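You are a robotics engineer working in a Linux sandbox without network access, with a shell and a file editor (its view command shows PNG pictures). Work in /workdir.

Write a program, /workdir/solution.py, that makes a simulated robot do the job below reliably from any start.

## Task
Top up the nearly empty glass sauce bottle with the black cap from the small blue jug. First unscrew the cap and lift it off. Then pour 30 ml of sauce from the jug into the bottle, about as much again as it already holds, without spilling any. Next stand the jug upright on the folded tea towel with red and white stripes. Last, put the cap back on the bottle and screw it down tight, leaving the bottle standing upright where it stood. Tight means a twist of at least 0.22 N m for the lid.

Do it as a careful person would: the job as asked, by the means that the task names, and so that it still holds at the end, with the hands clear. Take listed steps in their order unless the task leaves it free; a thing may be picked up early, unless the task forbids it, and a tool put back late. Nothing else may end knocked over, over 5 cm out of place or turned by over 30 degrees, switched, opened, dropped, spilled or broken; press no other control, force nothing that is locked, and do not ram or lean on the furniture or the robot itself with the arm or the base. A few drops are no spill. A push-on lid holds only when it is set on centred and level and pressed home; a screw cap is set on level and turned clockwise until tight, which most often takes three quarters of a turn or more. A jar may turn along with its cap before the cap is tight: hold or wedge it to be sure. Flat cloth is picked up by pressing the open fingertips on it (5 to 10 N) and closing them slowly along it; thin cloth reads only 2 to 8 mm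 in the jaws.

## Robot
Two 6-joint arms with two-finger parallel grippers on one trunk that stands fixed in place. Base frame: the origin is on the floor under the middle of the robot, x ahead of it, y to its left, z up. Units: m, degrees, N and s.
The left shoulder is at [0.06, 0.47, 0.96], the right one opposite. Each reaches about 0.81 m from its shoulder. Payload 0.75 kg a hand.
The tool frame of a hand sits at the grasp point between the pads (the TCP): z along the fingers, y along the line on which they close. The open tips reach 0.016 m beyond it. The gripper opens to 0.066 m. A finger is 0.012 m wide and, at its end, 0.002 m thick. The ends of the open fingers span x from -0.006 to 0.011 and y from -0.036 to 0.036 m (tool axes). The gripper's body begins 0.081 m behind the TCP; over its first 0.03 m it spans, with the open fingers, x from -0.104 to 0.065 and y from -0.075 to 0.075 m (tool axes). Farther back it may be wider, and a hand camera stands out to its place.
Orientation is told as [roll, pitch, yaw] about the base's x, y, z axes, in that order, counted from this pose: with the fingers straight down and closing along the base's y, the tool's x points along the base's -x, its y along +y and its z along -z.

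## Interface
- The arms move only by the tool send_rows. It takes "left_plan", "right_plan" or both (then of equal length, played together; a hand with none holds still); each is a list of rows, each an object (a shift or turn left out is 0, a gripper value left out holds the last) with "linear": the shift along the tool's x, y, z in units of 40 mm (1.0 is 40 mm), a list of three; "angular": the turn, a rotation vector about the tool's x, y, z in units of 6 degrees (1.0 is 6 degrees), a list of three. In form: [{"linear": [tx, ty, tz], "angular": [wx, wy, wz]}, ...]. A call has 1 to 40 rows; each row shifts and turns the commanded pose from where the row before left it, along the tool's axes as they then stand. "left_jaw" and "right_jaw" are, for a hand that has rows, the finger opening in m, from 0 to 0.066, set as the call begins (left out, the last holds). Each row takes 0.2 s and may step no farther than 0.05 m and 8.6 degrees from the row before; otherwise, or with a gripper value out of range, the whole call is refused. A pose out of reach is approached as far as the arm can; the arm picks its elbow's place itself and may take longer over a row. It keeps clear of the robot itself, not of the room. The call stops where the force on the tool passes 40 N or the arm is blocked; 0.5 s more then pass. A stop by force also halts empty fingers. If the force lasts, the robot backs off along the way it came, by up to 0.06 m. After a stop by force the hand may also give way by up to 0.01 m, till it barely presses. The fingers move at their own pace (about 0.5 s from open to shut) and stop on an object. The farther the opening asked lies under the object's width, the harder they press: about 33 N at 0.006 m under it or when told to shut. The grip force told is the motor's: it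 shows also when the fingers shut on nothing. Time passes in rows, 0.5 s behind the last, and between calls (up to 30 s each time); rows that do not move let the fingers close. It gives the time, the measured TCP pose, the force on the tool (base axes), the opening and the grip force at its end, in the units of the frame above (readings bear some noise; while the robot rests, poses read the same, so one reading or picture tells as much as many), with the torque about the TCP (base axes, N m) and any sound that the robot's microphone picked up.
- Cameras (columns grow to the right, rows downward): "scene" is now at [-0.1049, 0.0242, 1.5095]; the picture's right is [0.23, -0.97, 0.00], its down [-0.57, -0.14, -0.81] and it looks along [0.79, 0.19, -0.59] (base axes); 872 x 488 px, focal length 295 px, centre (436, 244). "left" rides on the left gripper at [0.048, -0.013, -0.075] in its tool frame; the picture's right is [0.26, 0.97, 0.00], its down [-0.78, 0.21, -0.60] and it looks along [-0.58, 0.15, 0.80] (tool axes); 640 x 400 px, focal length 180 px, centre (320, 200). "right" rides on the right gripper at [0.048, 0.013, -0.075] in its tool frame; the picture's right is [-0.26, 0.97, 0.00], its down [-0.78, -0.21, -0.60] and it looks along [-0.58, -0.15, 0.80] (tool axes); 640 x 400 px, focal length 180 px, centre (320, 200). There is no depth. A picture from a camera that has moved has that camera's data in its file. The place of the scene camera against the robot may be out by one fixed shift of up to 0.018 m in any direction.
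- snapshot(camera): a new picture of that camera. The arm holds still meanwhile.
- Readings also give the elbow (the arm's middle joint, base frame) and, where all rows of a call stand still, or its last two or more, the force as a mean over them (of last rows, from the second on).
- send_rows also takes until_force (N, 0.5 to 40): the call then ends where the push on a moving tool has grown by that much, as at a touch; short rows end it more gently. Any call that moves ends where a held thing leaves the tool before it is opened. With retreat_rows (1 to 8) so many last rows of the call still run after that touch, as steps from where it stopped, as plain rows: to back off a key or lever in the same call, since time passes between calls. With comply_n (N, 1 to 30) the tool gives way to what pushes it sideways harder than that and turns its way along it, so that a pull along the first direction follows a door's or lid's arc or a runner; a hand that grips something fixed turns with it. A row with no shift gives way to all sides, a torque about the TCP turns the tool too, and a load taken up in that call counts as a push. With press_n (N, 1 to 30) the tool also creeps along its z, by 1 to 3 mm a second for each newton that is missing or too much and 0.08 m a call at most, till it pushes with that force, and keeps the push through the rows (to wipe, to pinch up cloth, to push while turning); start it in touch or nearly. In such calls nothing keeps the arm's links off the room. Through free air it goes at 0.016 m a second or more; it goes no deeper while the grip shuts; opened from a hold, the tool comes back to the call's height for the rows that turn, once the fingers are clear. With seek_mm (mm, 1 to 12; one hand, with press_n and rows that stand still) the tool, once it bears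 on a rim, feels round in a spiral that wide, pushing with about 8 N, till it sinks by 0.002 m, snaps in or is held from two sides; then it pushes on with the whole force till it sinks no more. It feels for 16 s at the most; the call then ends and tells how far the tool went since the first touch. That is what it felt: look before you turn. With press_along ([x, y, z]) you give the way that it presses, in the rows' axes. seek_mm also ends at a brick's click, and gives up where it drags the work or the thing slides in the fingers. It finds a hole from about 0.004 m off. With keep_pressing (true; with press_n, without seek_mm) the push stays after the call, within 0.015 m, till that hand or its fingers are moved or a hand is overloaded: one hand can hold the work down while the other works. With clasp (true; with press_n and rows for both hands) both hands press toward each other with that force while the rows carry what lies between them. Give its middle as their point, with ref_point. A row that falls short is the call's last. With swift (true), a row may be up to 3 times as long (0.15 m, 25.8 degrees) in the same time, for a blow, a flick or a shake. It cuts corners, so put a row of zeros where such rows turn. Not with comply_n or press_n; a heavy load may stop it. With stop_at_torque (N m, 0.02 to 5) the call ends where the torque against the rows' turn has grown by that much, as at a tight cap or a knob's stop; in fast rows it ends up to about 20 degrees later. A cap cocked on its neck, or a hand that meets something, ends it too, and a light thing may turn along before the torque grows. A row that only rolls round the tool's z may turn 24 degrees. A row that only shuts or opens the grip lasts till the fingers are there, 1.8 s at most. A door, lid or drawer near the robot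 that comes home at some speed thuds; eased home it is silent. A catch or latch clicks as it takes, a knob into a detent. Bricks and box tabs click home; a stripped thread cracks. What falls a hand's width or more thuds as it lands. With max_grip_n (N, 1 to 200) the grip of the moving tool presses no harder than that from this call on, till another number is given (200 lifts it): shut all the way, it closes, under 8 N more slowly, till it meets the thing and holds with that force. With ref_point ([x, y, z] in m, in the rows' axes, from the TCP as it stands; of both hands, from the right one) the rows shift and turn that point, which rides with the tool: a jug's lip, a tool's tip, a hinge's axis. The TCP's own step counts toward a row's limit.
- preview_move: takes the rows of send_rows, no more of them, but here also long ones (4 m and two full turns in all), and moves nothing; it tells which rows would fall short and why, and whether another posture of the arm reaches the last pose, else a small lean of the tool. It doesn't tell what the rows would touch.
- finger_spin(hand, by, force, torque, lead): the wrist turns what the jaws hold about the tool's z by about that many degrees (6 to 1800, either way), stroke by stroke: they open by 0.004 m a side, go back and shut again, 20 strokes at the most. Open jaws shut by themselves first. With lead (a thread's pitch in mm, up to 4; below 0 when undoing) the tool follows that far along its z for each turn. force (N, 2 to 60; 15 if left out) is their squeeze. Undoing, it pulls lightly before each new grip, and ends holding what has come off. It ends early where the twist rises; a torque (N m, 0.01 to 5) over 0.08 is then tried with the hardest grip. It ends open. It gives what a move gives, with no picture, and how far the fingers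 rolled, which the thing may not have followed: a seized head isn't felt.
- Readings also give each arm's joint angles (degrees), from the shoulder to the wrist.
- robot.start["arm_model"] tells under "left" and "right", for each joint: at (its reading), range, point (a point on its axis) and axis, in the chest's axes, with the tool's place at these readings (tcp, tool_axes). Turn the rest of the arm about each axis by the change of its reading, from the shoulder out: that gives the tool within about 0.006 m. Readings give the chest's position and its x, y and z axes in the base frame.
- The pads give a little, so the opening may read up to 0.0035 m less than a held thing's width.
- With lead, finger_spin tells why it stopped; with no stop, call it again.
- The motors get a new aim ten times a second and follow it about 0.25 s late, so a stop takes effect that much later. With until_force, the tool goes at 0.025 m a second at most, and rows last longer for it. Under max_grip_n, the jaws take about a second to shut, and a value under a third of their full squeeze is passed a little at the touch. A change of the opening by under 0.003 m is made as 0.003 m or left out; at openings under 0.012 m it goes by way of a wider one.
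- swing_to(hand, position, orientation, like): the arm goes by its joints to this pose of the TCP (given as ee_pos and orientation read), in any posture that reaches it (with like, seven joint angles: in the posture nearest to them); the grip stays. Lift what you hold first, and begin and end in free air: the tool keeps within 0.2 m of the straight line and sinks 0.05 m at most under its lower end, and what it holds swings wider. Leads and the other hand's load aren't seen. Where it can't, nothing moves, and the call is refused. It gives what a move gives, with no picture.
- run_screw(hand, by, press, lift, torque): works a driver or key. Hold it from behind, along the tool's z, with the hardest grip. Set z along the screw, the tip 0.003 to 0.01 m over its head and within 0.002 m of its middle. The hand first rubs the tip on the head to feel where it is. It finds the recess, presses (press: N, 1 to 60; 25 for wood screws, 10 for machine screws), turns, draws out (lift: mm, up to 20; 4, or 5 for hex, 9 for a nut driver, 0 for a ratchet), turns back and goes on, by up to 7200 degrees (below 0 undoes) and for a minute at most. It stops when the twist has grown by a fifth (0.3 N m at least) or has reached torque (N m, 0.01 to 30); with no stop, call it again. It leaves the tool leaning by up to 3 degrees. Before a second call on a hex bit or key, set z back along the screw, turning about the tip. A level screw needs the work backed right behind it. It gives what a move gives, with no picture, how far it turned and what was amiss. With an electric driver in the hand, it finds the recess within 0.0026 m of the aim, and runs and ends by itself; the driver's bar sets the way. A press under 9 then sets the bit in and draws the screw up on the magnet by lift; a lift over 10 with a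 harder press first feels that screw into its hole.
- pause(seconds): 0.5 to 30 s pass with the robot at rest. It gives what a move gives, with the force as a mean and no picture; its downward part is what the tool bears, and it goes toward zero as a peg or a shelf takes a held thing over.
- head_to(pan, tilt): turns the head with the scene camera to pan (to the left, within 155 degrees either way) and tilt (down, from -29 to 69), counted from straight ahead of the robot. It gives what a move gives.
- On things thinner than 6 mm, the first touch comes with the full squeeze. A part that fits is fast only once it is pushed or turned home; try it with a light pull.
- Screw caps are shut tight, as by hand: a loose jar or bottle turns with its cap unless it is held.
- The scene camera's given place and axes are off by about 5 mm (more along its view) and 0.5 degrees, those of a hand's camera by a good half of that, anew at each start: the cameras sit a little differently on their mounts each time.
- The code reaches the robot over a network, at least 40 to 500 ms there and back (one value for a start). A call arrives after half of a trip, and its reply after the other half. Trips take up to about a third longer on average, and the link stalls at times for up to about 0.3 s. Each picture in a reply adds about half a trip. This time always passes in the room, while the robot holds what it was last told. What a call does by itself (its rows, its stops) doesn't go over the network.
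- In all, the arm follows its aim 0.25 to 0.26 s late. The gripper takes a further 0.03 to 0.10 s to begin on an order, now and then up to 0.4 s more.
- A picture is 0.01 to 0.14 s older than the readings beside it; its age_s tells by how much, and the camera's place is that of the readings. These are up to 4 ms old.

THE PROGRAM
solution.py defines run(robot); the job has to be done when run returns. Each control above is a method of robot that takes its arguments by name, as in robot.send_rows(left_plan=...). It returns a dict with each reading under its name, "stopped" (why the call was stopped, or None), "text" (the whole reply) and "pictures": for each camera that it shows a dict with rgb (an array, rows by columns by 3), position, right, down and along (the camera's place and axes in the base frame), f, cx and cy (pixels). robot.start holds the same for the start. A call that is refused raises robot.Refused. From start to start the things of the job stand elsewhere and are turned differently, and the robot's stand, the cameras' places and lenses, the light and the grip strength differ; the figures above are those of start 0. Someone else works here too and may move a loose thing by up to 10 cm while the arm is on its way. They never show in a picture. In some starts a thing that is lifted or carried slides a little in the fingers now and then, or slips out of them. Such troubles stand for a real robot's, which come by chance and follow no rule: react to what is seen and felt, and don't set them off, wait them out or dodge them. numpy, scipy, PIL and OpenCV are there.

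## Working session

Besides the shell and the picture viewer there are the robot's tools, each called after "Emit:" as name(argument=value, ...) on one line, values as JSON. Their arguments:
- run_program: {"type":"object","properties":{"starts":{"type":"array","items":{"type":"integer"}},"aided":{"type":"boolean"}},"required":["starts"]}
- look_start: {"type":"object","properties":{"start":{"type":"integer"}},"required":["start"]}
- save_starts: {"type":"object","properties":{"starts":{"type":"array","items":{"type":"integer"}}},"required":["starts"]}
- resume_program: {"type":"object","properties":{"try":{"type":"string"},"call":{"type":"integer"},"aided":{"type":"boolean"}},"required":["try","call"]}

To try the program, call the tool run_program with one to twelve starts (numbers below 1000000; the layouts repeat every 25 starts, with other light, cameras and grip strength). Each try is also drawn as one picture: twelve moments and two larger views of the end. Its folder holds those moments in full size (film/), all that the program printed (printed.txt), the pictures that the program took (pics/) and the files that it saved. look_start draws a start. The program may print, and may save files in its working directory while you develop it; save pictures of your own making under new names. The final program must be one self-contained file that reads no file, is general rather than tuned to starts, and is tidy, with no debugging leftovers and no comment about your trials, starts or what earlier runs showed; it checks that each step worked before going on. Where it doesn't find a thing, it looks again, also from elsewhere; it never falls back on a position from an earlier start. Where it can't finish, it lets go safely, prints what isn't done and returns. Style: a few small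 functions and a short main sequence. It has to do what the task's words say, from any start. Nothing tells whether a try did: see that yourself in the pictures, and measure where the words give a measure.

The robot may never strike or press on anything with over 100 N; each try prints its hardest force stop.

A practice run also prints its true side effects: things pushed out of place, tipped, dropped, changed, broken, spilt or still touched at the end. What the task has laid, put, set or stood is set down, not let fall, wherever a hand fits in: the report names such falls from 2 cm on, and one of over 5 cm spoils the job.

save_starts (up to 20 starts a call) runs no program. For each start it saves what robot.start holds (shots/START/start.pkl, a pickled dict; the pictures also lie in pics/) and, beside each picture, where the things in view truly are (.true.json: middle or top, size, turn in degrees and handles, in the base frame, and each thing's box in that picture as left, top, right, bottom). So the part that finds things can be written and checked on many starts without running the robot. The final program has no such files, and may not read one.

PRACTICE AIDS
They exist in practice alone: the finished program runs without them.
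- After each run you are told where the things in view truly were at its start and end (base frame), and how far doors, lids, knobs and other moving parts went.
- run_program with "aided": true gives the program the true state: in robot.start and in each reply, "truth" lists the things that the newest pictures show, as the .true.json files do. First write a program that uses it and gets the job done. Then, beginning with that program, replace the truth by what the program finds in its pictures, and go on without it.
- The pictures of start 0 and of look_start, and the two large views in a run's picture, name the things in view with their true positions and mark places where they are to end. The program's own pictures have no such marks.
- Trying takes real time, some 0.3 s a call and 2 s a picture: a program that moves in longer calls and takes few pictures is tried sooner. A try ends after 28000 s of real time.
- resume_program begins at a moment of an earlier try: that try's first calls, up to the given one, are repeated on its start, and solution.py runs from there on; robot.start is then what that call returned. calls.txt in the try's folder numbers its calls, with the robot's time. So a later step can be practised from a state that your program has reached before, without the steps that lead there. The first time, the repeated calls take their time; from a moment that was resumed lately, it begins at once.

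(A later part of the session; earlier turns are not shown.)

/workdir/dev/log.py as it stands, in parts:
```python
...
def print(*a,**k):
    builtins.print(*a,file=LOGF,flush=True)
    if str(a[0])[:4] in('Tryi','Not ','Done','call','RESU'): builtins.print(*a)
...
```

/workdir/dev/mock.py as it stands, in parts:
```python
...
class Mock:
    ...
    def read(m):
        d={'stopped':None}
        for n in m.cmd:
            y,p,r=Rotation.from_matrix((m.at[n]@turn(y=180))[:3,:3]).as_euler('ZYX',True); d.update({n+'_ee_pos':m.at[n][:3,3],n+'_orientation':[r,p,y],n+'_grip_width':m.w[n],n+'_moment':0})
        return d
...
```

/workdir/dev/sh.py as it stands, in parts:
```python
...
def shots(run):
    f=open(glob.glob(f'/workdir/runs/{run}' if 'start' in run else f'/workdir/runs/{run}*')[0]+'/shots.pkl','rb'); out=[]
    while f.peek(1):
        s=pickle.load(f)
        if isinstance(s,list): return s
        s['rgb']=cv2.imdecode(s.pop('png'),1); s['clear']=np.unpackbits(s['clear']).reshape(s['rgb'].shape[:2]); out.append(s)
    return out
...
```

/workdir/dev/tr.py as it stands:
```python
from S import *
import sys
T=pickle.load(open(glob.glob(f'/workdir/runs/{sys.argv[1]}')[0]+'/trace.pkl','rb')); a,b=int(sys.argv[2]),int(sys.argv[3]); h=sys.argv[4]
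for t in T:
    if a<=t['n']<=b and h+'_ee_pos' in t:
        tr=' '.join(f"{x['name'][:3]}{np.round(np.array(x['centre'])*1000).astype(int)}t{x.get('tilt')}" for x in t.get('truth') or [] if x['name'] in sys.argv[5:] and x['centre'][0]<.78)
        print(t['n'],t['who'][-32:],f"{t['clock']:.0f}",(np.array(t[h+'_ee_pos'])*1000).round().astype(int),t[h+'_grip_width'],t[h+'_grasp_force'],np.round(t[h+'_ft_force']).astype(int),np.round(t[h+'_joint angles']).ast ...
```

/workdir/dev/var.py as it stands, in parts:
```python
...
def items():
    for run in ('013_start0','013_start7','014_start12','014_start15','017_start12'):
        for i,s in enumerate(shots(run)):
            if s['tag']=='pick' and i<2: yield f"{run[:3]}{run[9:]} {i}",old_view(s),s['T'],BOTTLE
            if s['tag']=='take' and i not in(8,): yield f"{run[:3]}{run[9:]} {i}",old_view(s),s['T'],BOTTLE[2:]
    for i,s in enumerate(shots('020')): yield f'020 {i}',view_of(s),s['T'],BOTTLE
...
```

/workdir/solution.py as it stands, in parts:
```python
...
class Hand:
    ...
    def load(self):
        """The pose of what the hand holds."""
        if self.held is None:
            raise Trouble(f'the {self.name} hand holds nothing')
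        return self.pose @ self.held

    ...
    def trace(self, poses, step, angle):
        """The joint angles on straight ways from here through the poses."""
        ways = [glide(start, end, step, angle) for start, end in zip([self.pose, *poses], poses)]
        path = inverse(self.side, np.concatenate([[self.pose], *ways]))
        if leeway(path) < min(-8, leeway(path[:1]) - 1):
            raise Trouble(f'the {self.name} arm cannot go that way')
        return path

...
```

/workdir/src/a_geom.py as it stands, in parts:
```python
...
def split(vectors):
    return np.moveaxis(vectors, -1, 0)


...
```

```bash
cd /workdir/runs; python3 - <<'EOF'
import collections
for s in (7,6,0,12):
    d=collections.OrderedDict()
    for l in open(f'032_start{s}/times.txt'):
        p=l.split(); w=p[1].split('/'); k='/'.join(w[:2]) if w[0] in('pour',) else w[0]
        a=d.setdefault(k,[0,0,0]); a[0]+=float(p[-2]); a[1]+=float(p[-1]); a[2]+=1
    print(s,*[f"{k}:{a[0]:.0f}/{a[1]:.0f}={a[0]/max(a[1],.1):.1f}" for k,a in d.items()])
EOF
sed -n '20,48p' 032_start7/times.txt | cut -c1-90
```

```text
7 lift_bottle:235/-201=2348.0 move_jug:319/-675=3192.0 unscrew:884/-966=8840.0 stand_bottle:420/-770=4196.0 pour/fetch_jug:469/-1563=4689.0 pour/find_pour:6/-1624=61.0 pour/travel:135/49=2.8 pour/approach:4/-1673=41.0 pour/move:96/37=2.6 pour/steer:182/61=3.0 pour/align:139/-7074=1386.0 pour/trickle:1260/-33101=12597.0 pour/leave:337/88=3.8 give_up:188/-1845=1882.0
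6 lift_bottle:219/-202=2189.0 move_jug:196/-670=1959.0 unscrew:217/-925=2168.0 stand_bottle:101/-749=1006.0 pour/fetch_jug:342/-3397=3418.0 pour/find_pour:61/-2932=613.0 pour/travel:34/14=2.4 pour/approach:1/-450=12.0 pour/move:22/9=2.5 pour/steer:61/22=2.7 pour/align:46/-1927=464.0 pour/trickle:537/-9249=5373.0 pour/leave:100/28=3.6 give_up:320/-1250=3195.0
0 lift_bottle:244/-221=2441.0 move_jug:329/-727=3288.0 unscrew:918/-1014=9177.0 stand_bottle:607/-811=6067.0 pour/fetch_jug:421/-1345=4208.0 give_up:111/-335=1114.0
12 lift_bottle:211/-198=2115.0 move_jug:336/-688=3358.0 unscrew:911/-957=9110.0 stand_bottle:452/-775=4518.0 pour/fetch_jug:374/-1560=3737.0 pour/find_pour:10/-1718=99.0 pour/travel:251/38=6.6 pour/approach:6/-1756=64.0 pour/move:289/39=7.4 pour/steer:549/82=6.7 pour/align:407/-7459=4073.0 pour/trickle:2558/-35517=25575.0 pour/leave:607/87=7.0 give_up:581/-1964=5806.0
20 lift_bottle/move/follow/send 13.5 5.8
21 lift_bottle/grip/grip/send 4.7 1.7
22 lift_bottle/let_go/grip/grip/send 4.1 1.7
23 lift_bottle/let_go/move/follow/send 8.6 3.5
24 lift_bottle/swing/follow/send 16.2 6.3
25 lift_bottle/check/look 1.8 -86.7
26 lift_bottle/haul/move/follow/send 23.5 8.5
27 move_jug/seek/pictures/scene 2.5 -95.2
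28 move_jug/grasp/travel/swing/follow/send 31.0 14.0
29 move_jug/grasp/travel/swing/follow/send 6.1 2.3
30 move_jug/grasp/approach/look 1.1 -111.5
31 move_jug/grasp/move/follow/send 14.3 6.3
32 move_jug/grasp/look 1.7 -117.8
33 move_jug/grasp/move/follow/send 9.4 4.2
34 move_jug/grasp/look 1.1 -122.0
35 move_jug/grasp/move/follow/send 11.1 4.7
36 move_jug/grasp/move/follow/send 5.0 1.7
37 move_jug/grasp/grip/grip/send 4.5 1.7
38 move_jug/lift_off/climb/follow/send 9.5 3.5
39 move_jug/lift_off/check/look 1.7 -133.6
40 move_jug/hoist/climb/follow/send 17.0 6.7
41 move_jug/set_down/haul/stair/climb/follow/send 6.2 2.4
42 move_jug/set_down/haul/stair/climb/follow/send 6.6 2.2
43 move_jug/set_down/haul/move/follow/send 9.8 3.6
44 move_jug/set_down/lower/climb/follow/send 11.2 4.1
45 move_jug/set_down/lower/follow/send 3.2 0.9
46 move_jug/set_down/lower/follow/send 2.5 0.9
47 move_jug/set_down/lower/follow/send 2.6 0.9
48 move_jug/set_down/lower/follow/send 2.4 0.9
```

```bash
cd /workdir/dev; export OMP_NUM_THREADS=1 OPENBLAS_NUM_THREADS=1; python3 tr.py 032_start0 100 106 right "cream jug"; python3 tr.py 032_start34 118 124 right "cream jug"; python3 tr.py 032_start21 113 119 right "cream jug"; python3 tr.py 032_start15 115 119 right "cream jug"; python3 tr.py 032_start7 111 118 right "cream jug"; python3 tr.py 032_start3 100 118 right "cream jug" | grep -v grasp/
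```

```text
101 fetch_jug/grasp/move/follow/send 365 [480 110 964] 0.0318 0.1 [-4 -3 -1] [ 46  51  48  56  39 -98] cre[535 111 965]t0
102 r/fetch_jug/grasp/grip/grip/send 367 [481 109 965] 0.0088 33.2 [-4 -3  0] [ 46  50  48  56  39 -99] cre[534 111 965]t0
103 h_jug/lift_off/climb/follow/send 371 [476 104 969] 0.0088 32.4 [-11 -11  -2] [ 46  49  48  51  41 -94] cre[528 106 967]t3
104 jug/park/hoist/climb/follow/send 374 [471  97 973] 0.0088 32.9 [8 7 4] [ 46  48  48  48  44 -89] cre[522 100 969]t6
105 jug/park/hoist/climb/follow/send 375 [470  95 974] 0.0088 33.1 [-8 -8 -1] [ 46  48  48  46  45 -87] cre[521  98 970]t8
106 put_down/hoist/climb/follow/send 377 [469  94 976] 0.0088 33.0 [1 0 2] [ 46  48  48  45  46 -85] cre[520  96 970]t9
118 r/fetch_jug/grasp/grip/grip/send 377 [556  43 970] 0.0088 32.7 [14 10  1] [ 40  46  57  56  29 -36] cre[515  74 965]t0
119 h_jug/lift_off/climb/follow/send 381 [551  38 973] 0.0086 32.9 [26 19 -7] [ 40  45  57  51  31 -31] cre[509  70 967]t3
121 jug/park/hoist/climb/follow/send 386 [544  34 974] 0.0086 32.9 [-7 -6  1] [ 40  44  57  47  33 -28] cre[502  64 968]t5
122 jug/park/hoist/climb/follow/send 388 [542  32 974] 0.0086 33.2 [4 1 2] [ 40  43  57  46  34 -27] cre[500  63 968]t6
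123 jug/park/hoist/climb/follow/send 390 [539  30 974] 0.0086 33.2 [5 4 0] [ 40  43  57  44  36 -24] cre[496  60 968]t7
124 put_down/hoist/climb/follow/send 392 [536  29 974] 0.0086 33.3 [ 0 -2  1] [ 40  43  57  43  37 -22] cre[493  59 968]t8
113 fetch_jug/grasp/move/follow/send 342 [400 181 970] 0.0318 0.1 [-10 -13  -2] [ 57  51  47  43  29 -77] cre[447 186 965]t0
114 r/fetch_jug/grasp/grip/grip/send 344 [401 180 972] 0.0088 33.0 [-1 -1  0] [ 57  51  47  43  29 -78] cre[447 186 965]t0
115 h_jug/lift_off/climb/follow/send 347 [397 175 978] 0.0084 33.4 [ 4  7 -8] [ 57  49  47  39  32 -73] cre[442 178 968]t5
117 jug/park/hoist/climb/follow/send 351 [391 168 981] 0.0084 33.3 [ -8 -12   0] [ 57  48  47  36  35 -69] cre[437 172 970]t8
118 jug/park/hoist/climb/follow/send 353 [387 164 984] 0.0084 33.0 [6 7 1] [ 57  47  47  35  38 -66] cre[432 167 971]t10
119 jug/park/hoist/climb/follow/send 355 [381 160 987] 0.0084 33.4 [2 4 2] [ 57  46  47  34  40 -64] cre[427 163 972]t12
115 r/fetch_jug/grasp/grip/grip/send 336 [498  90 976] 0.0094 32.8 [2 2 0] [ 45  46  56  57  32 -97] cre[548  92 965]t0
116 h_jug/lift_off/climb/follow/send 339 [494  85 982] 0.009 33.4 [17 16 -6] [ 45  44  56  52  34 -91] cre[543  87 968]t4
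118 jug/park/hoist/climb/follow/send 343 [488  80 987] 0.009 33.2 [5 4 1] [ 45  43  56  48  37 -85] cre[537  81 971]t7
119 jug/park/hoist/climb/follow/send 345 [485  78 989] 0.009 32.9 [-16 -14  -3] [ 45  43  56  47  38 -83] cre[534  78 971]t9
111 fetch_jug/grasp/move/follow/send 339 [304 153 967] 0.0319 0.1 [ 0  6 -2] [ 76  37  73 -67  28  48] cre[346 131 965]t0
112 r/fetch_jug/grasp/grip/grip/send 341 [303 153 968] 0.0088 32.9 [ 1 -1  0] [ 76  37  73 -67  28  47] cre[346 131 965]t1
113 h_jug/lift_off/climb/follow/send 344 [301 145 987] 0.0088 33.2 [ 3 10 -7] [ 76  34  73 -60  30  40] cre[344 121 982]t4
115 jug/park/hoist/climb/follow/send 352 [ 275   53 1181] 0.0088 32.8 [  0  -4 -12] [ 77  11  71 -36  49  10] cre[ 317   28 1175]t5
116 h_jug/park/haul/move/follow/send 358 [ 292 -331 1196] 0.0088 33.0 [ 4  0 -4] [  1 -46 122  50  63 -90] cre[ 336 -352 1193]t1
118 pour/travel/swing/follow/send 374 [ 291 -331 1197] 0.0088 33.1 [ 2  2 -4] [  1 -46 121  50  63 -90] cre[ 335 -353 1194]t1
114 h_jug/lift_off/climb/follow/send 385 [284 148 991] 0.0088 32.8 [ 3 10 -8] [ 73  31  78 -43  16  19] cre[314 145 983]t4
116 jug/park/hoist/climb/follow/send 393 [ 255   71 1190] 0.0088 32.8 [ 4  8 -4] [ 74  10  71 -16  42 -10] cre[ 292   65 1183]t5
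117 h_jug/park/haul/move/follow/send 399 [ 291 -328 1202] 0.0088 33.0 [ 1 -2  0] [  2 -46 121  49  62 -89] cre[ 333 -351 1190]t3
118 h_jug/park/haul/move/follow/send 401 [ 301 -329 1191] 0.0088 32.8 [ 2 -4 -7] [  2 -44 121  48  62 -88] cre[ 343 -354 1178]t5
```

```bash
cd /workdir/dev; export OMP_NUM_THREADS=1 OPENBLAS_NUM_THREADS=1; cat > replay.py <<'EOF'
import sys,glob,pickle,json,numpy as np,cv2
run=sys.argv[1]; R=f'/workdir/runs/{run}'
src=open(R+'/solution.py').read().split('# ---- development logging')[0]; g={}; exec(compile(src,'sol','exec'),g)
T=pickle.load(open(R+'/trace.pkl','rb')); f=open(R+'/shots.pkl','rb'); S=[]
while f.peek(1): S.append(pickle.load(f))
st=pickle.load(open(R+'/states.pkl','rb')); fits=iter([s for s in S if s['tag'] not in('gauge','stereo')]); byn={}
for s in S: byn.setdefault(s['n'],s)
first=min(st.values(),key=lambda v:v[0])
def rec(*a,**k): s=next(fits); return s['T'],s['q']
g['locate']=g['search']=rec
d0=st['lift_bottle'][1]; eyes=iter([d0['left']['eye'],d0['right']['eye']]); g['find_eye']=lambda v,tool,o:tool@next(eyes)
OUT=[]
class Rob:
    class Refused(Exception): pass
    def __init__(m):
        m.n=0; m.start=dict(st['lift_bottle'][2]); p=dict(rgb=np.zeros((400,640,3)),f=180,cx=320,cy=200,right=[1,0,0],down=[0,1,0],along=[0,0,1],position=[0,0,0]); m.start['pictures']={'left':p,'right':p}
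        m.start.update({k:v for k,v in S[0]['readings'].items()})
    def __getattr__(m,name):
        def call(**k):
            if m.n>=len(T): raise SystemExit
            t=T[m.n]; m.n+=1
            if t['name']!=name: print('diverged at',m.n,t['name'],name); raise SystemExit
            if name=='snapshot':
                s=byn[m.n]; c=s['cam']; return {'pictures':{k['camera']:dict(rgb=cv2.imdecode(s['png'],1),f=s['f'],cx=s['c'][0],cy=s['c'][1],right=c[:3,0],down=c[:3,1],along=c[:3,2],position=c[:3,3])}}
            if name=='send_rows':
                h=sys._getframe(1).f_locals['self']; held=None if h.held is None else {True:'handle'}.get(h.opening<.012,'collar' if h.opening>.055 else 'cap' if h.cover else 'bottle')
                OUT.append(dict(t,hand=h.name,aim=h.aim.copy(),bias=h.bias.copy(),held=held,rows=k[h.name+'_plan']))
            return t
        return call
try: g['run'](Rob())
except SystemExit: pass
finally: pickle.dump(OUT,open(f'/tmp/rp_{run}.pkl','wb')); print(run,len(OUT),OUT[-1]['n'],len(T))
EOF
cd /workdir/dev; time (for s in 0 34 15 16 21 7; do python3 replay.py 032_start$s 2>&1 | tail -1; done & for s in 3 6 10 12 39; do python3 replay.py 032_start$s 2>&1 | tail -1; done; wait)
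```

```text
KeyError: 107
KeyError: 329
KeyError: 125
KeyError: 234
KeyError: 122
KeyError: 287
KeyError: 147
KeyError: 121
KeyError: 365
KeyError: 345
KeyError: 293
real	1m30.028s
user	2m42.972s
sys	0m3.077s
```

```bash
cd /workdir; ls; ls dev; wc -l src/*; cat mk.sh
```

```text
__pycache__
dev
mk.sh
mock.sh
pics
runs
shots
solution.py
src
src_old1
src_old2
src_old3
start0
S.py
arm0.py
bund.py
cache.py
cfg.py
cons.py
crop.py
dbg.py
e1.py
e2.py
e3.py
e4.py
e5.py
e6.py
e7.py
e8.py
f1.py
f2.py
f3.py
f4.py
f5.py
f6.py
f7.py
feas.py
fing.py
fing2.py
fitfr.py
fitjug.py
g1.py
g2.py
g3.py
g4.py
ga.py
gb.py
gd.py
ge.py
gf.py
gg.py
gh.py
gi.py
gmap.py
layouts.py
lib0.py
log.py
logtest.py
loop.py
many.py
many2.py
mix.py
mock.py
mont.py
obs.py
old.py
plot.py
pmap.py
pz.py
q1.py
rect.py
refit.py
replay.py
res.py
sh.py
sub.py
t1.py
t2.py
t3.py
t4.py
t5.py
tmap.py
tplan.py
tplan2.py
tplan3.py
tr.py
tscene.py
var.py
vis0.py
vr.py
vz.py
w1.py
w2.py
x1.py
x2.py
x3.py
x4.py
x5.py
x6.py
x7.py
x8.py
x9.py
y1.py
y2.py
y3.py
y4.py
y5.py
z1.py
zoom.py
  183 src/a_geom.py
  123 src/b_vis.py
  185 src/c_fit.py
   92 src/d_scene.py
  171 src/e_hand.py
  313 src/f_plan.py
  499 src/g_job.py
 1566 total
#!/bin/bash
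cd /workdir; cat src/a_geom.py > solution.py; for f in b_vis c_fit d_scene e_hand f_plan g_job; do printf '\n\n' >> solution.py; python3 -c "print(open('src/$f.py').read().strip())" >> solution.py; done
for f in "$@"; do cat dev/$f.py >> solution.py; done; python3 -m py_compile solution.py
```

```bash
cd /workdir; cat src/a_geom* src/b_vis*
```

```text
"""Top up the sauce bottle from the blue jug.

The arms' readings are centimetres off, so every grasp and the pour are steered by fitting models
of the things to pictures from the hands. Poses are 4 x 4 matrices, in metres and degrees.
"""
from collections import namedtuple
from contextlib import suppress
from functools import cached_property
from itertools import cycle, islice, product
from types import SimpleNamespace

import cv2
import numpy as np
from numpy.linalg import inv, norm
from scipy.ndimage import distance_transform_edt, gaussian_filter1d
from scipy.spatial.distance import cdist
from scipy.spatial.transform import Rotation


class Trouble(Exception):
    """A step could not be done."""


# ---------------------------------------------------------------- geometry (arrays give stacks of poses)

def vector(*parts):
    return np.stack(np.broadcast_arrays(*parts), -1)


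def split(vectors):
    return np.moveaxis(vectors, -1, 0)


def at(place):
    pose = np.zeros(np.shape(place)[:-1] + (4, 4)) + np.eye(4)
    pose[..., :3, 3] = place
    return pose


def shift(x=0.0, y=0.0, z=0.0):
    return at(vector(x, y, z))


def turn(x=0.0, y=0.0, z=0.0):
    """The pose that turns by a rotation vector."""
    twist = vector(x, y, z)
    pose = at(0 * twist)
    pose[..., :3, :3] = Rotation.from_rotvec(twist.reshape(-1, 3), degrees=True).as_matrix().reshape(*twist.shape, 3)
    return pose


def spin(pose):
    """The rotation vector of a pose."""
    return Rotation.from_matrix(pose[..., :3, :3].reshape(-1, 3, 3)).as_rotvec(degrees=True).reshape(*pose.shape[:-2], 3)


def origin(pose):
    return pose[..., :3, 3]


def put(pose, place):
    """The same orientation at another place."""
    return at(place - origin(pose)) @ pose


def apply(pose, points):
    return points @ pose[..., :3, :3].swapaxes(-1, -2) + (origin(pose)[..., None, :] if np.ndim(points) > 1 else origin(pose))


def nudge(pose, way, twist, pivot):
    """Turn about the pivot, and shift."""
    return at(pivot + way) @ turn(*split(twist)) @ at(-pivot) @ pose


def bearing(way):
    return np.degrees(np.arctan2(way[..., 1], way[..., 0]))


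def wrap(angle):
    return (angle + 180) % 360 - 180


def lean(pose):
    return np.degrees(np.arccos(np.clip(pose[..., 2, 2], -1, 1)))


def upright(pose):
    """The same axis and foot, without the turn about that axis."""
    sideways = np.cross([0, 0, 1], pose[:3, 2])
    return put(turn(*sideways / (norm(sideways) + 1e-9) * lean(pose)), origin(pose))


def pointing(heading, dip, roll=0.0):
    """Fingers toward a heading, dipped below the level; without roll the camera is underneath."""
    return turn(z=heading) @ turn(y=dip + 90) @ turn(z=roll)


def easing(count):
    """Shares of a way that starts and stops softly."""
    return (1 - np.cos(np.linspace(0, np.pi, count + 1)[1:])) / 2


def steps(start, end, pace):
    """Numbers that go softly from one to the other, about a pace apart at most."""
    return start + (end - start) * easing(int(1.5 * abs(end - start) / pace) + 2)


def blend(start, end, shares):
    """Poses on the straight way from one to the other."""
    way, twist = origin(end - start), spin(end @ inv(start))
    return nudge(start, np.multiply.outer(shares, way), np.multiply.outer(shares, twist), origin(start))


def glide(start, end, step=0.03, angle=6.0):
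    length = max(norm(origin(end - start)) / step, norm(spin(end @ inv(start))) / angle, 0.5)
    return blend(start, end, easing(int(np.ceil(1.5 * length))))


# ---------------------------------------------------------------- arm kinematics

LEFT, RIGHT, SHOULDER, ELBOW = 1, -1, 1, 2
UPPER_ARM, FOREARM, WRIST, CRANK = 0.3059, 0.3, 0.1997, 11.25
LOWEST = np.array([-170, -100, 28, -168, 10, -168])
HIGHEST = np.array([170, 66, 170, 168, 122, 168])


def root(side):
    return np.array([0.06, 0.47 * side, 0.96])


def reach(side, tool):
    """The way from the shoulder to the wrist."""
    return apply(tool, np.array([0, 0, -WRIST])) - root(side)


def forward(side, joints):
    """The tool's pose for joint angles."""
    a, b, c, d, e, f = split(joints)
    return (at(root(side)) @ turn(z=-side * a) @ turn(y=b + CRANK) @ shift(z=UPPER_ARM)
            @ turn(y=c - CRANK) @ shift(z=FOREARM) @ turn(z=-side * d) @ turn(y=e)
            @ turn(z=-side * f) @ shift(z=WRIST))


def corner(a, b, c):
    """The angle of a triangle between its first two sides."""
    return np.degrees(np.arccos(np.clip((a * a + b * b - c * c) / (2 * a * b), -1, 1)))


def inverse(side, tool):
    """The joint angles for a pose of the tool, with the wrist bent the way it is at rest."""
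    way = reach(side, tool)
    span = norm(way, axis=-1)
    bend = 180 - corner(UPPER_ARM, FOREARM, span)
    lift = np.degrees(np.arccos(way[..., 2] / span)) - corner(UPPER_ARM, span, FOREARM)
    rest = turn(y=-lift - bend) @ turn(z=-bearing(way)) @ tool
    return vector(-side * bearing(way), lift - CRANK, bend + CRANK,
                  -side * bearing(rest[..., :2, 2]), lean(rest), -side * bearing(rest[..., 2, :2] * [-1, 1]))


def leeway(path, elbow=0):
    """The fewest degrees by which a run of joint angles stays within the joints' ranges, the elbow bent."""
    path = np.unwrap(path, axis=0, period=360)
    return np.minimum(path - np.maximum(LOWEST, [-360, -360, elbow, -360, -360, -360]), HIGHEST - path).min((0, -1))


def inward(side, tool, way):
    """The pose drawn level toward the shoulder."""
    heading = np.radians(bearing(reach(side, tool)))
    return shift(-way * np.cos(heading), -way * np.sin(heading)) @ tool


def raised(side, tool, rise, first=0.035):
    """The pose lifted: by the shoulder alone at first and when the arm is stretched, else straight up."""
    x, y, z = split(reach(side, tool))
    span = x * x + y * y + z * z
    out = np.minimum(span - (z + np.minimum(rise, first)) ** 2, np.maximum(span, 0.525 ** 2) - (z + rise) ** 2)
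    return shift(z=rise) @ inward(side, tool, np.hypot(x, y) - np.sqrt(np.maximum(out, 0.01)))


def folded(side, tool, elbow):
    """The pose drawn toward the shoulder till the elbow is bent so far."""
    nearer = inward(side, tool, np.arange(0, 0.2, 0.005))
    return nearer[np.argmax(inverse(side, nearer)[:, ELBOW] > elbow)]
# ---------------------------------------------------------------- shapes, in millimetres

AROUND = np.arange(-180, 180, 7.5)


def circle(z, radius, angles=AROUND):
    angles = np.radians(angles)
    return np.stack([radius * np.cos(angles), radius * np.sin(angles), z + 0 * angles], 1) / 1000


def loft(sections):
    """Convex pieces that join each section to the next."""
    return [np.vstack(pair) for pair in zip(sections, sections[1:])]


def box(x, y, z):
    return np.array(list(product(x, y, z))) / 1000


def handle_line(shares):
    """Points and directions along the jug's handle, from its upper root to its lower."""
    t = np.asarray(shares)[:, None]
    a, b, c, d = np.array([[-26, 0, 81.4], [-74.8, 0, 105.6], [-93.2, 0, 43.6], [-34, 0, 25]]) / 1000
    along = (1 - t) ** 2 * (b - a) + 2 * t * (1 - t) * (c - b) + t * t * (d - c)
    return ((1 - t) ** 3 * a + 3 * t * (1 - t) ** 2 * b + 3 * t * t * (1 - t) * c + t ** 3 * d,
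            along / norm(along, axis=1)[:, None])


def jug_shape():
    """The jug stands on the origin with its spout toward x."""
    spout = np.exp(-(AROUND / 18.4) ** 2)
    body = [circle(z + bulge * spout / 10, radius + bulge * spout) for z, radius, bulge in (
        (0, 26.4, 0), (16, 32.5, 0), (36.6, 37.3, 0), (59.4, 33.4, 0), (77.3, 28.8, 0),
        (91.5, 29.8, 6.7), (100, 30.4, 8.2))]
    oval = circle(0, 1, AROUND[::4])
    handle = [point + 3.8 * oval[:, :1] * np.cross(along, [0, 1, 0]) + 6.8 * oval * [0, 1, 0]
              for point, along in zip(*handle_line(np.linspace(0, 1, 15)))]
    return loft(body), loft(handle)


def finger_shape(opening):
    """Convex pieces of both fingers in the tool frame."""
    pieces = loft([box((-2, 8), (-0.6, 1.5), [16]), box((-6, 11), (1, 8), [0]),
                   box((-17.5, 17.5), (4.5, 22), [-32])])
    pieces.append(box((-26, 27), (5, 28), (-33, -72)))
    return [(piece + [0, opening / 2, 0]) * [1, side, 1] for piece in pieces for side in (1, -1)]


JUG_BODY, JUG_HANDLE = jug_shape()
FINGER_EDGES = np.array([
    [8, 32.4, 15.5, -1, 32.6, 13], [-1.5, 32.7, 11.1, -24.2, 38.9, -51.5],
    [8.2, 34.1, 16.7, 18, 54.1, -30.6], [2.6, 34.5, -2.4, -15.7, 39.5, -53.5],
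    [2.3, 34.3, -0.8, 9.7, 38, -38.4], [-15, 39.5, -56.3, 6.6, 39.8, -56.3],
    [-18.1, 40.3, -56.9, -17.6, 40.1, -63.4], [19.2, 41, -55.4, 19.2, 40.9, -65.5],
    [10.2, 34, 7, 17.6, 38.4, -32.5], [24.3, 46.3, -43.1, 25.5, 56, -43.8]]) / 1000


# ---------------------------------------------------------------- pictures

def ramp(value, low, high):
    return np.clip((value - low) / (high - low), 0, 1)


def sample(image, pixels):
    pixels = (pixels - 0.5).astype(np.float32)
    return cv2.remap(image, pixels[..., 0], pixels[..., 1], cv2.INTER_LINEAR)


class View:
    """A picture and the camera that took it."""

    def __init__(self, picture):
        self.rgb = np.asarray(picture['rgb'], np.float32)
        self.focal, self.centre = picture['f'], np.array([picture['cx'], picture['cy']])
        self.pose = np.eye(4)
        self.pose[:3] = np.array([picture[key] for key in ('right', 'down', 'along', 'position')]).T
        self.clear = np.pad(np.ones(np.subtract(self.rgb.shape[:2], 6), np.float32), 3)

    def project(self, points):
        seen = (points - origin(self.pose)) @ self.pose[:3, :3]
        return self.centre + self.focal * seen[..., :2] / np.maximum(seen[..., 2:], 0.005)

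    def ray(self, pixel):
        way = self.pose[:3, :3] @ np.r_[(pixel - self.centre) / self.focal, 1]
        return way / norm(way)

    def silhouette(self, pieces, pose, zoom=1):
        mask = np.zeros(np.multiply(self.rgb.shape[:2], zoom), np.uint8)
        for piece in pieces:
            corners = (self.project(apply(pose, piece)) * zoom - 0.5) * 16
            cv2.fillConvexPoly(mask, cv2.convexHull(corners.round().astype(np.int32)), 1, shift=4)
        return mask

    def hide(self, pieces, pose):
        """Leave out what lies behind these pieces."""
        self.clear *= 1 - cv2.dilate(self.silhouette(pieces, pose), np.ones((5, 5)))

    @cached_property
    def tone(self):
        return np.sqrt(self.rgb + 4)

    @cached_property
    def colours(self):
        red, green, blue = cv2.split(cv2.GaussianBlur(self.rgb, (0, 0), 0.7))
        warmth = (red - blue) / (red + blue + 12)
        plain = ramp(np.abs(warmth - 0.1), 0.32, 0.2) * ramp(np.abs(red - green) / (red + green + 20), 0.18, 0.1)
        standout = np.log((green + 8) / np.exp(cv2.GaussianBlur(np.log(green + 8), (0, 0), 3)))
        return {'blue': ramp((blue - (red + green) / 2) / (blue + 20), 0.1, 0.25),
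                'amber': ramp(warmth, 0.25, 0.5),
                'black': plain * ramp(green, 130, 60),
                'dark': ramp(standout, 0.1, -0.2),
                'pale': ramp(standout, -0.1, 0.2) * (0.5 + plain / 2)}

    @cached_property
    def slopes(self):
        """For eight directions, how clearly an edge lies across each."""
        smooth = cv2.GaussianBlur(self.tone, (0, 0), 1.0)
        dx, dy = cv2.Sobel(smooth, -1, 1, 0) / 8, cv2.Sobel(smooth, -1, 0, 1) / 8
        xx, xy, yy = (cv2.GaussianBlur(part.sum(2), (0, 0), 1.2) for part in (dx * dx, dx * dy, dy * dy))
        return [((xx - yy) * np.cos(a) + 2 * xy * np.sin(a)) / (xx + yy + 0.08) * self.clear
                for a in np.arange(8, dtype=np.float32) * np.float32(np.pi / 4)]
```

```bash
cd /workdir; cat src/c_fit.py src/d_scene.py
```

```text
# ---------------------------------------------------------------- fitting shapes to pictures

Part = namedtuple('Part', 'pieces colour weight hides', defaults=[False])


def bottle_shape(level=24, up=(0, 0, 1), capped=True):
    """The bottle's parts, the foremost first; it stands on the origin with its label toward x."""
    band = lambda angles, *rims: loft(np.stack([circle(z, radius, angles) for z, radius in rims], 1))
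    ring = band(np.arange(-180, 181, 20), (150.5, 14.5), (150.5, 12), (152.1, 14.5), (152.1, 12))
    arc, surface = np.linspace(-76.5, 76.5, 9), circle(level, 22)
    surface[:, 2] -= surface[:, :2] @ up[:2] / up[2]
    glass = ((0.9, 24), (84, 24), (109.7, 19.5), (133.8, 11.9), (168, 12))
    return [Part([circle(171, 14.4)], None, 0.7, True)] * capped + [
        Part(ring + CAP * capped, 'black', 1, True),
        Part(band(arc, (37.5, 24.1), (90.6, 24.1)), 'pale', 0.8, True),
        Part(band(arc, (31.8, 24.1), (37.5, 24.1)) + band(arc, (90.6, 23.7), (103.4, 21.4)), 'dark', 0.7, True),
        Part(loft([circle(4.1, 22), surface]), 'amber', 0.8),
        Part(loft([circle(*rim) for rim in glass]), None, 0.3)]


CAP = loft([circle(155.8, 14.6), circle(171, 14.5)])
JUG = [Part(JUG_BODY + JUG_HANDLE, 'blue', 1), Part([JUG_BODY[-1][len(AROUND):]], None, 0.4), Part(JUG_HANDLE[2:-2], None, 0.3)]
BOTTLE = bottle_shape()


def middle_of(shape, pose):
    return apply(pose, np.mean([part.pieces[len(part.pieces) // 2].mean(0) for part in shape], 0) * [0, 0, 1])


def outlines(view, shape, pose, gap):
    """For each part, the points that lie on its visible outline and the outward directions there."""
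    cover = view.silhouette([], pose, 2)
    for part in shape:
        points, normals = [], []
        for piece in part.pieces:
            pixels = view.project(apply(pose, piece))
            hull = cv2.convexHull(pixels.astype(np.float32), returnPoints=False)[:, 0]
            following = np.r_[hull[1:], hull[0]]
            sides = pixels[following] - pixels[hull]
            lengths = norm(sides, axis=1) + 1e-9
            ends = np.cumsum(lengths)
            at = np.arange(min(gap, ends[-1]) / 2, min(ends[-1], 2000), gap)
            k = np.searchsorted(ends, at)
            back = ((ends[k] - at) / lengths[k])[:, None]
            points.append(piece[hull[k]] * back + piece[following[k]] * (1 - back))
            normals.append(sides[k, ::-1] * [1, -1] / lengths[k, None])
        points, normals = apply(pose, np.vstack(points)), np.vstack(normals)
        pixels, own = 2 * view.project(points)[None], view.silhouette(part.pieces, pose, 2)
        keep = (sample(own, pixels + 1.6 * normals) + sample(cover, pixels - 2 * normals))[0] == 0
        if part.hides:
            cover |= own
        yield part, points[keep], normals[keep]


def octant(normals):
    return np.round(bearing(normals) / 22.5).astype(int) % 8


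def sweep(view, shape, guesses, width):
    """Slide each guess over the picture; give them at their best places, the best first."""
    names, half = list(view.colours), width // 2
    layers = view.slopes + [view.colours[name] * view.clear for name in names]
    layers = np.array([cv2.resize(layer, None, fx=0.5, fy=0.5, interpolation=cv2.INTER_AREA) for layer in layers])
    layers = np.pad(layers, [(0, 0), (half, half), (half, half)])
    windows = np.lib.stride_tricks.sliding_window_view(layers, (2 * half + 1,) * 2, (1, 2))
    found = []
    for pose in guesses:
        score = np.zeros(windows.shape[-2:])
        for part, points, normals in outlines(view, shape, pose, 3):
            pixels = view.project(points)
            terms = [(octant(normals), 0, 1.0)]
            if part.colour:
                terms += [(8 + names.index(part.colour), -2, 0.6), (8 + names.index(part.colour), 2.5, -0.3)]
            for layer, out, weight in terms:
                x, y = np.clip((pixels + out * normals) // 2, 0, np.subtract(windows.shape[2:0:-1], 1)).astype(int).T
                score += weight * part.weight * windows[layer, y, x].sum(0) / (len(points) + 10)
        slide = 2 * (np.array(np.unravel_index(score.argmax(), score.shape))[::-1] - half)
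        middle, eye = middle_of(shape, pose), origin(view.pose)
        place = eye + view.ray(view.project(middle) + slide) * norm(middle - eye)
        found.append((score.max(), at(place - middle) @ pose))
    return [pose for _, pose in sorted(found, key=lambda entry: -entry[0])]


def nearest_edges(view, pixels, normals, width, colour=None):
    """How far along each normal an edge lies, and how clear it is."""
    steps = np.arange(-width - 2, width + 2.1, 0.5)
    line = pixels[:, None] + steps[:, None] * normals[:, None]
    tone = sum(sample(view.tone, line + side * normals[:, None, ::-1] * [1, -1]) for side in (-1, 0, 1)) / 3
    slope = norm(tone[:, 5:-3] + tone[:, 6:-2] - tone[:, 3:-5] - tone[:, 2:-6], axis=2)
    peak = (slope >= np.roll(slope, 1, 1)) & (slope >= np.roll(slope, -1, 1))
    clarity = slope / (slope + 2) * peak * sample(view.clear, line[:, 4:-4])
    if colour:
        inside = sample(view.colours[colour], line)
        clarity *= 0.1 + 0.4 * inside[:, :-8] + 0.5 * np.clip(inside[:, :-8] - inside[:, 8:], 0, 1)
    best = 1 + (clarity * np.exp(-0.5 * (steps[4:-4] / width) ** 2))[:, 1:-1].argmax(1)
    rows = np.arange(len(best))
    before, top, after = (slope[rows, best + k] for k in (-1, 0, 1))
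    fine = np.clip((before - after) / np.minimum(2 * (before - 2 * top + after), -1e-6), -0.5, 0.5)
    return steps[4 + best] + fine / 2, clarity[rows, best]


def settle(rates, gaps, weights, drift, spread, width):
    """The step of a pose that best closes the gaps to the edges."""
    step, hold = np.zeros(6), 10 / np.square(spread)
    for _ in range(6):
        trust = weights / (1 + (4 * (gaps - rates @ step) / width) ** 2) / width ** 2 * 2
        step = np.linalg.solve(rates.T @ (trust[:, None] * rates) + np.diag(hold),
                               rates.T @ (trust * gaps) - hold * drift)
    return step


def edge_rates(view, points, normals, pivot):
    """How fast points cross their edges for each way of nudging them."""
    pixels = view.project(points)
    ways = [1e-4 * axis for axis in np.eye(3)] + [np.cross(axis, points - pivot) * np.radians(1e-4) for axis in np.eye(3)]
    return np.stack([((view.project(points + way) - pixels) * normals).sum(1) * 1e4 for way in ways], 1)


def fit(views, shape, pose, prior, spread, widths=(4, 3, 2, 2)):
    """Pull a shape onto the pictures' edges; also gives how much of its outlines was met, 0.15 by chance."""
    for width in widths:
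        pivot = middle_of(shape, pose)
        seen = [(edge_rates(view, points, normals, pivot), *nearest_edges(view, view.project(points), normals, width, part.colour),
                 part.weight, sample(view.clear, view.project(points)[None]).sum())
                for view in views for part, points, normals in outlines(view, shape, pose, 1.5) if len(points)]
        if not seen:
            return pose, 0.0
        rates, gaps, clarities, weights, _ = zip(*seen)
        drift = np.r_[pivot - middle_of(shape, prior), spin(pose @ inv(prior))]
        step = settle(np.vstack(rates), np.hstack(gaps), np.hstack([*map(np.multiply, clarities, weights)]), drift, spread, width)
        pose = nudge(pose, step[:3], step[3:], pivot)
    met = [(clarity @ np.exp(-(gap - rate @ step) ** 2) + 2.4) / (shown + 20) for rate, gap, clarity, _, shown in seen]
    return pose, np.exp(np.average(np.log(np.add(met, 0.03)), weights=weights))


def best(fits):
    return max(fits, key=lambda found: found[1])


def locate(view, shape, prior, loose, tilt, twist):
    """Find a shape that lies within about so many metres and degrees of the prior."""
    spread, rng, found = [loose] * 3 + [tilt, tilt, max(tilt, twist)], np.random.default_rng(0), [(prior, 0)]
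    for scale in (1, 0.4, 0.25)[:2 + (loose > 0.015)]:
        guesses, count = [], int(12 + scale * min(4000 * loose + 10 * tilt + twist, 280))
        for (a, b, c, d), (pose, _) in zip(rng.uniform(-scale, scale, (count, 4)), cycle(found[:3])):
            middle = middle_of(shape, pose)
            sight = middle - origin(view.pose)
            guesses.append(nudge(pose @ turn(z=twist * a), sight / norm(sight) * loose * b, vector(c, d, 0) * tilt, middle))
        guesses = sweep(view, shape, guesses, int(np.clip(1.3 * scale * loose * view.focal / norm(sight), 6, 90)))
        found += [fit([view], shape, guess, prior, spread) for guess in guesses[:3 + count // 25]]
        found.sort(key=lambda entry: -entry[1])
    return found[0]


def find_eye(view, tool, opening):
    """Where a hand's camera truly sits, from where its own fingers appear."""
    counts = np.maximum(5, norm(FINGER_EDGES[:, 3:] - FINGER_EDGES[:, :3], axis=1) / 0.0025).astype(int)
    ends = np.repeat(FINGER_EDGES + np.tile([0, (opening - 0.066) / 2, 0], 2), counts, 0)
    shares = np.hstack([(np.arange(count) + 0.5) / count for count in counts])[:, None]
    points, ahead = (np.vstack([line, line * [1, -1, 1]]) for line in (
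        ends[:, :3] + (shares + extra) * (ends[:, 3:] - ends[:, :3]) for extra in (0, 0.01)))
    along = view.project(apply(tool, ahead)) - view.project(apply(tool, points))
    normals = along[:, ::-1] * [1, -1] / norm(along, axis=1)[:, None]
    offsets = np.array(list(product(np.arange(-0.01, 0.0101, 0.001), repeat=3)))
    layers = octant(normals)
    score = sum(sample(view.slopes[k], view.project(apply(tool, points[layers == k]) + offsets[:, None])).sum(1) for k in set(layers))
    moved, eye = at(offsets[score.argmax()]), origin(view.pose)
    for width in (5, 3, 2, 2):
        seen = apply(moved @ tool, points)
        gaps, clarity = nearest_edges(view, view.project(seen), normals, width)
        drift = np.r_[apply(moved, eye) - eye, spin(moved)]
        step = settle(edge_rates(view, seen, normals, eye), gaps, clarity, drift, [0.02] * 3 + [1.0] * 3, width)
        moved = nudge(moved, step[:3], step[3:], eye)
    return inv(moved) @ view.pose


def gauge(view, bottle, about):
    """How many millimetres over the bottle's foot the sauce ends on the near wall, beside the label."""
    levels = np.arange(about - 7, about + 12, 0.2)
    arc = wrap(bearing(apply(inv(bottle), origin(view.pose))) + np.linspace(-55, 55, 45))
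    arc = arc[np.abs(arc) > 84]
    if len(arc) < 6:
        raise Trouble('the label hides the sauce')
    red, green, _ = split(sample(view.tone, view.project(apply(bottle, np.array([circle(level, 22, arc) for level in levels])))))
    return levels[gaussian_filter1d((red - green).mean(1), 6, order=1).argmin()]
# ---------------------------------------------------------------- the counter

COUNTER, TOWEL, CELL = 0.915, 0.017, 0.005
GRID = np.stack(np.mgrid[0.2:0.9:CELL, -0.6:0.7:CELL, COUNTER:1], -1)[:, :, 0]


def search(view, shape, near=None, step=0.09):
    """Where a shape stands on the counter, anywhere or near a place, and how well it fits there."""
    def finest(poses):
        return best(fit([view], shape, pose, pose, [0.06, 0.06, 3e-4, 0.15, 0.15, 90], (4, 3, 3, 2, 2)) for pose in poses)

    places = product(np.arange(0.3, 0.8, step), np.arange(-0.4, 0.5, step), [COUNTER]) if near is None else [near]
    guesses = [at(place) @ turn(z=yaw) for place, yaw in product(places, range(0, 360, 45 if near is None else 15))]
    picks = []
    for pose in sweep(view, shape, guesses, int(step * view.focal)):
        sight = middle_of(shape, pose) - origin(view.pose)
        pose = at(sight * (guesses[0] - pose)[2, 3] / sight[2]) @ pose
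        if sum(norm(origin(pose - other)) < 0.04 for other in picks) < 2:
            picks.append(pose)
    return finest(finest(picks[:24])[0] @ turn(z=np.arange(0, 360, 15)))


def disc(radius):
    return cv2.getStructuringElement(cv2.MORPH_ELLIPSE, (2 * int(radius) + 1,) * 2)


def patches(mask):
    """For each pixel of a mask, the area of the patch that it belongs to."""
    _, labels, stats, _ = cv2.connectedComponentsWithStats(mask.astype(np.uint8), connectivity=4)
    return stats[labels, cv2.CC_STAT_AREA] * mask


def largest_patch(mask):
    areas = patches(mask)
    return areas >= max(areas.max(), 1)


def hull(mask):
    filled = np.zeros(mask.shape, np.uint8)
    if mask.any():
        cv2.fillConvexPoly(filled, cv2.convexHull(np.argwhere(mask.T).astype(np.int32)), 1)
    return filled > 0


def find_towel(view):
    """The cells that the striped towel covers."""
    red, green, blue = cv2.split(sample(view.rgb, view.project(GRID + [0, 0, 0.008])))
    stripes = ((red > 2 * green) & (green - blue < 0.2 * (red - green)) & (red > 50)).astype(np.uint8)
    cloth = cv2.morphologyEx(cv2.morphologyEx(stripes, cv2.MORPH_CLOSE, disc(3)), cv2.MORPH_OPEN, disc(4))
    return cv2.dilate(hull(largest_patch(cloth)).astype(np.uint8), disc(1)) > 0


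def bare_pixels(view):
    """Where the picture is smooth and colourless, as the counter is."""
    smooth = cv2.medianBlur(view.rgb, 5)
    rough = cv2.morphologyEx(np.sqrt(smooth + 4), cv2.MORPH_GRADIENT, disc(1)).max(2) > 1.5
    red, green, blue = cv2.split(smooth)
    coloured = (red > 1.25 * green + 8) | (blue > 1.35 * red + 12) | (np.ptp(smooth, axis=2) > 0.33 * smooth.max(2) + 12)
    busy = cv2.morphologyEx((rough | coloured).astype(np.uint8), cv2.MORPH_CLOSE, disc(2))
    return (patches(busy == 0) > (0.11 * view.focal) ** 2).astype(np.uint8)


class Survey:
    """The room on and over the counter: a thing can only stand as tall as hides no bare counter."""

    def __init__(self, view, gone=(), posts=()):
        """Things given as (shape, pose) count as gone; posts are known things as (place, radius, height)."""
        self.towel, bare = find_towel(view), bare_pixels(view)
        if self.towel.any():
            bare |= cv2.dilate(view.silhouette([GRID[self.towel]], shift(z=0.008)), disc(5))
        for shape, pose in gone:
            bare |= cv2.dilate(view.silhouette([piece for part in shape for piece in part.pieces], pose), disc(5))
        hidden = np.logical_and.accumulate([sample(bare, view.project(GRID + [0, 0, z])) == 0 for z in np.arange(0, 0.25, 0.01)])
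        floor = largest_patch(~hidden[0])
        hidden &= np.logical_or.accumulate(np.logical_or.accumulate(distance_transform_edt(hull(floor)) > 5, 0), 1)
        hidden[:2] |= self.towel
        for place, radius, height in posts:
            covered = norm((GRID - place)[..., :2], axis=2) < radius
            hidden[:round(height / 0.01) + 1] |= covered
            floor &= ~covered
        self.air = distance_transform_edt(~hidden, (0.01, CELL, CELL))
        self.ground, self.cloth = (distance_transform_edt(area, CELL) for area in (floor & ~self.towel, self.towel))

    def gap(self, points):
        """How near each cloud of points comes to anything that stands on the counter."""
        levels = np.maximum((points[..., 2] - COUNTER) / 0.01, 0)
        layers = np.minimum(levels.astype(int), len(self.air) - 1)
        return np.hypot(self.air[(layers, *cells(points))], 0.01 * (levels - layers)).min(-1)


def cells(points):
    return tuple(split(np.clip((points - GRID[0, 0])[..., :2] / CELL + 0.5, 0, np.subtract(GRID.shape[:2], 1)).astype(int)))
```

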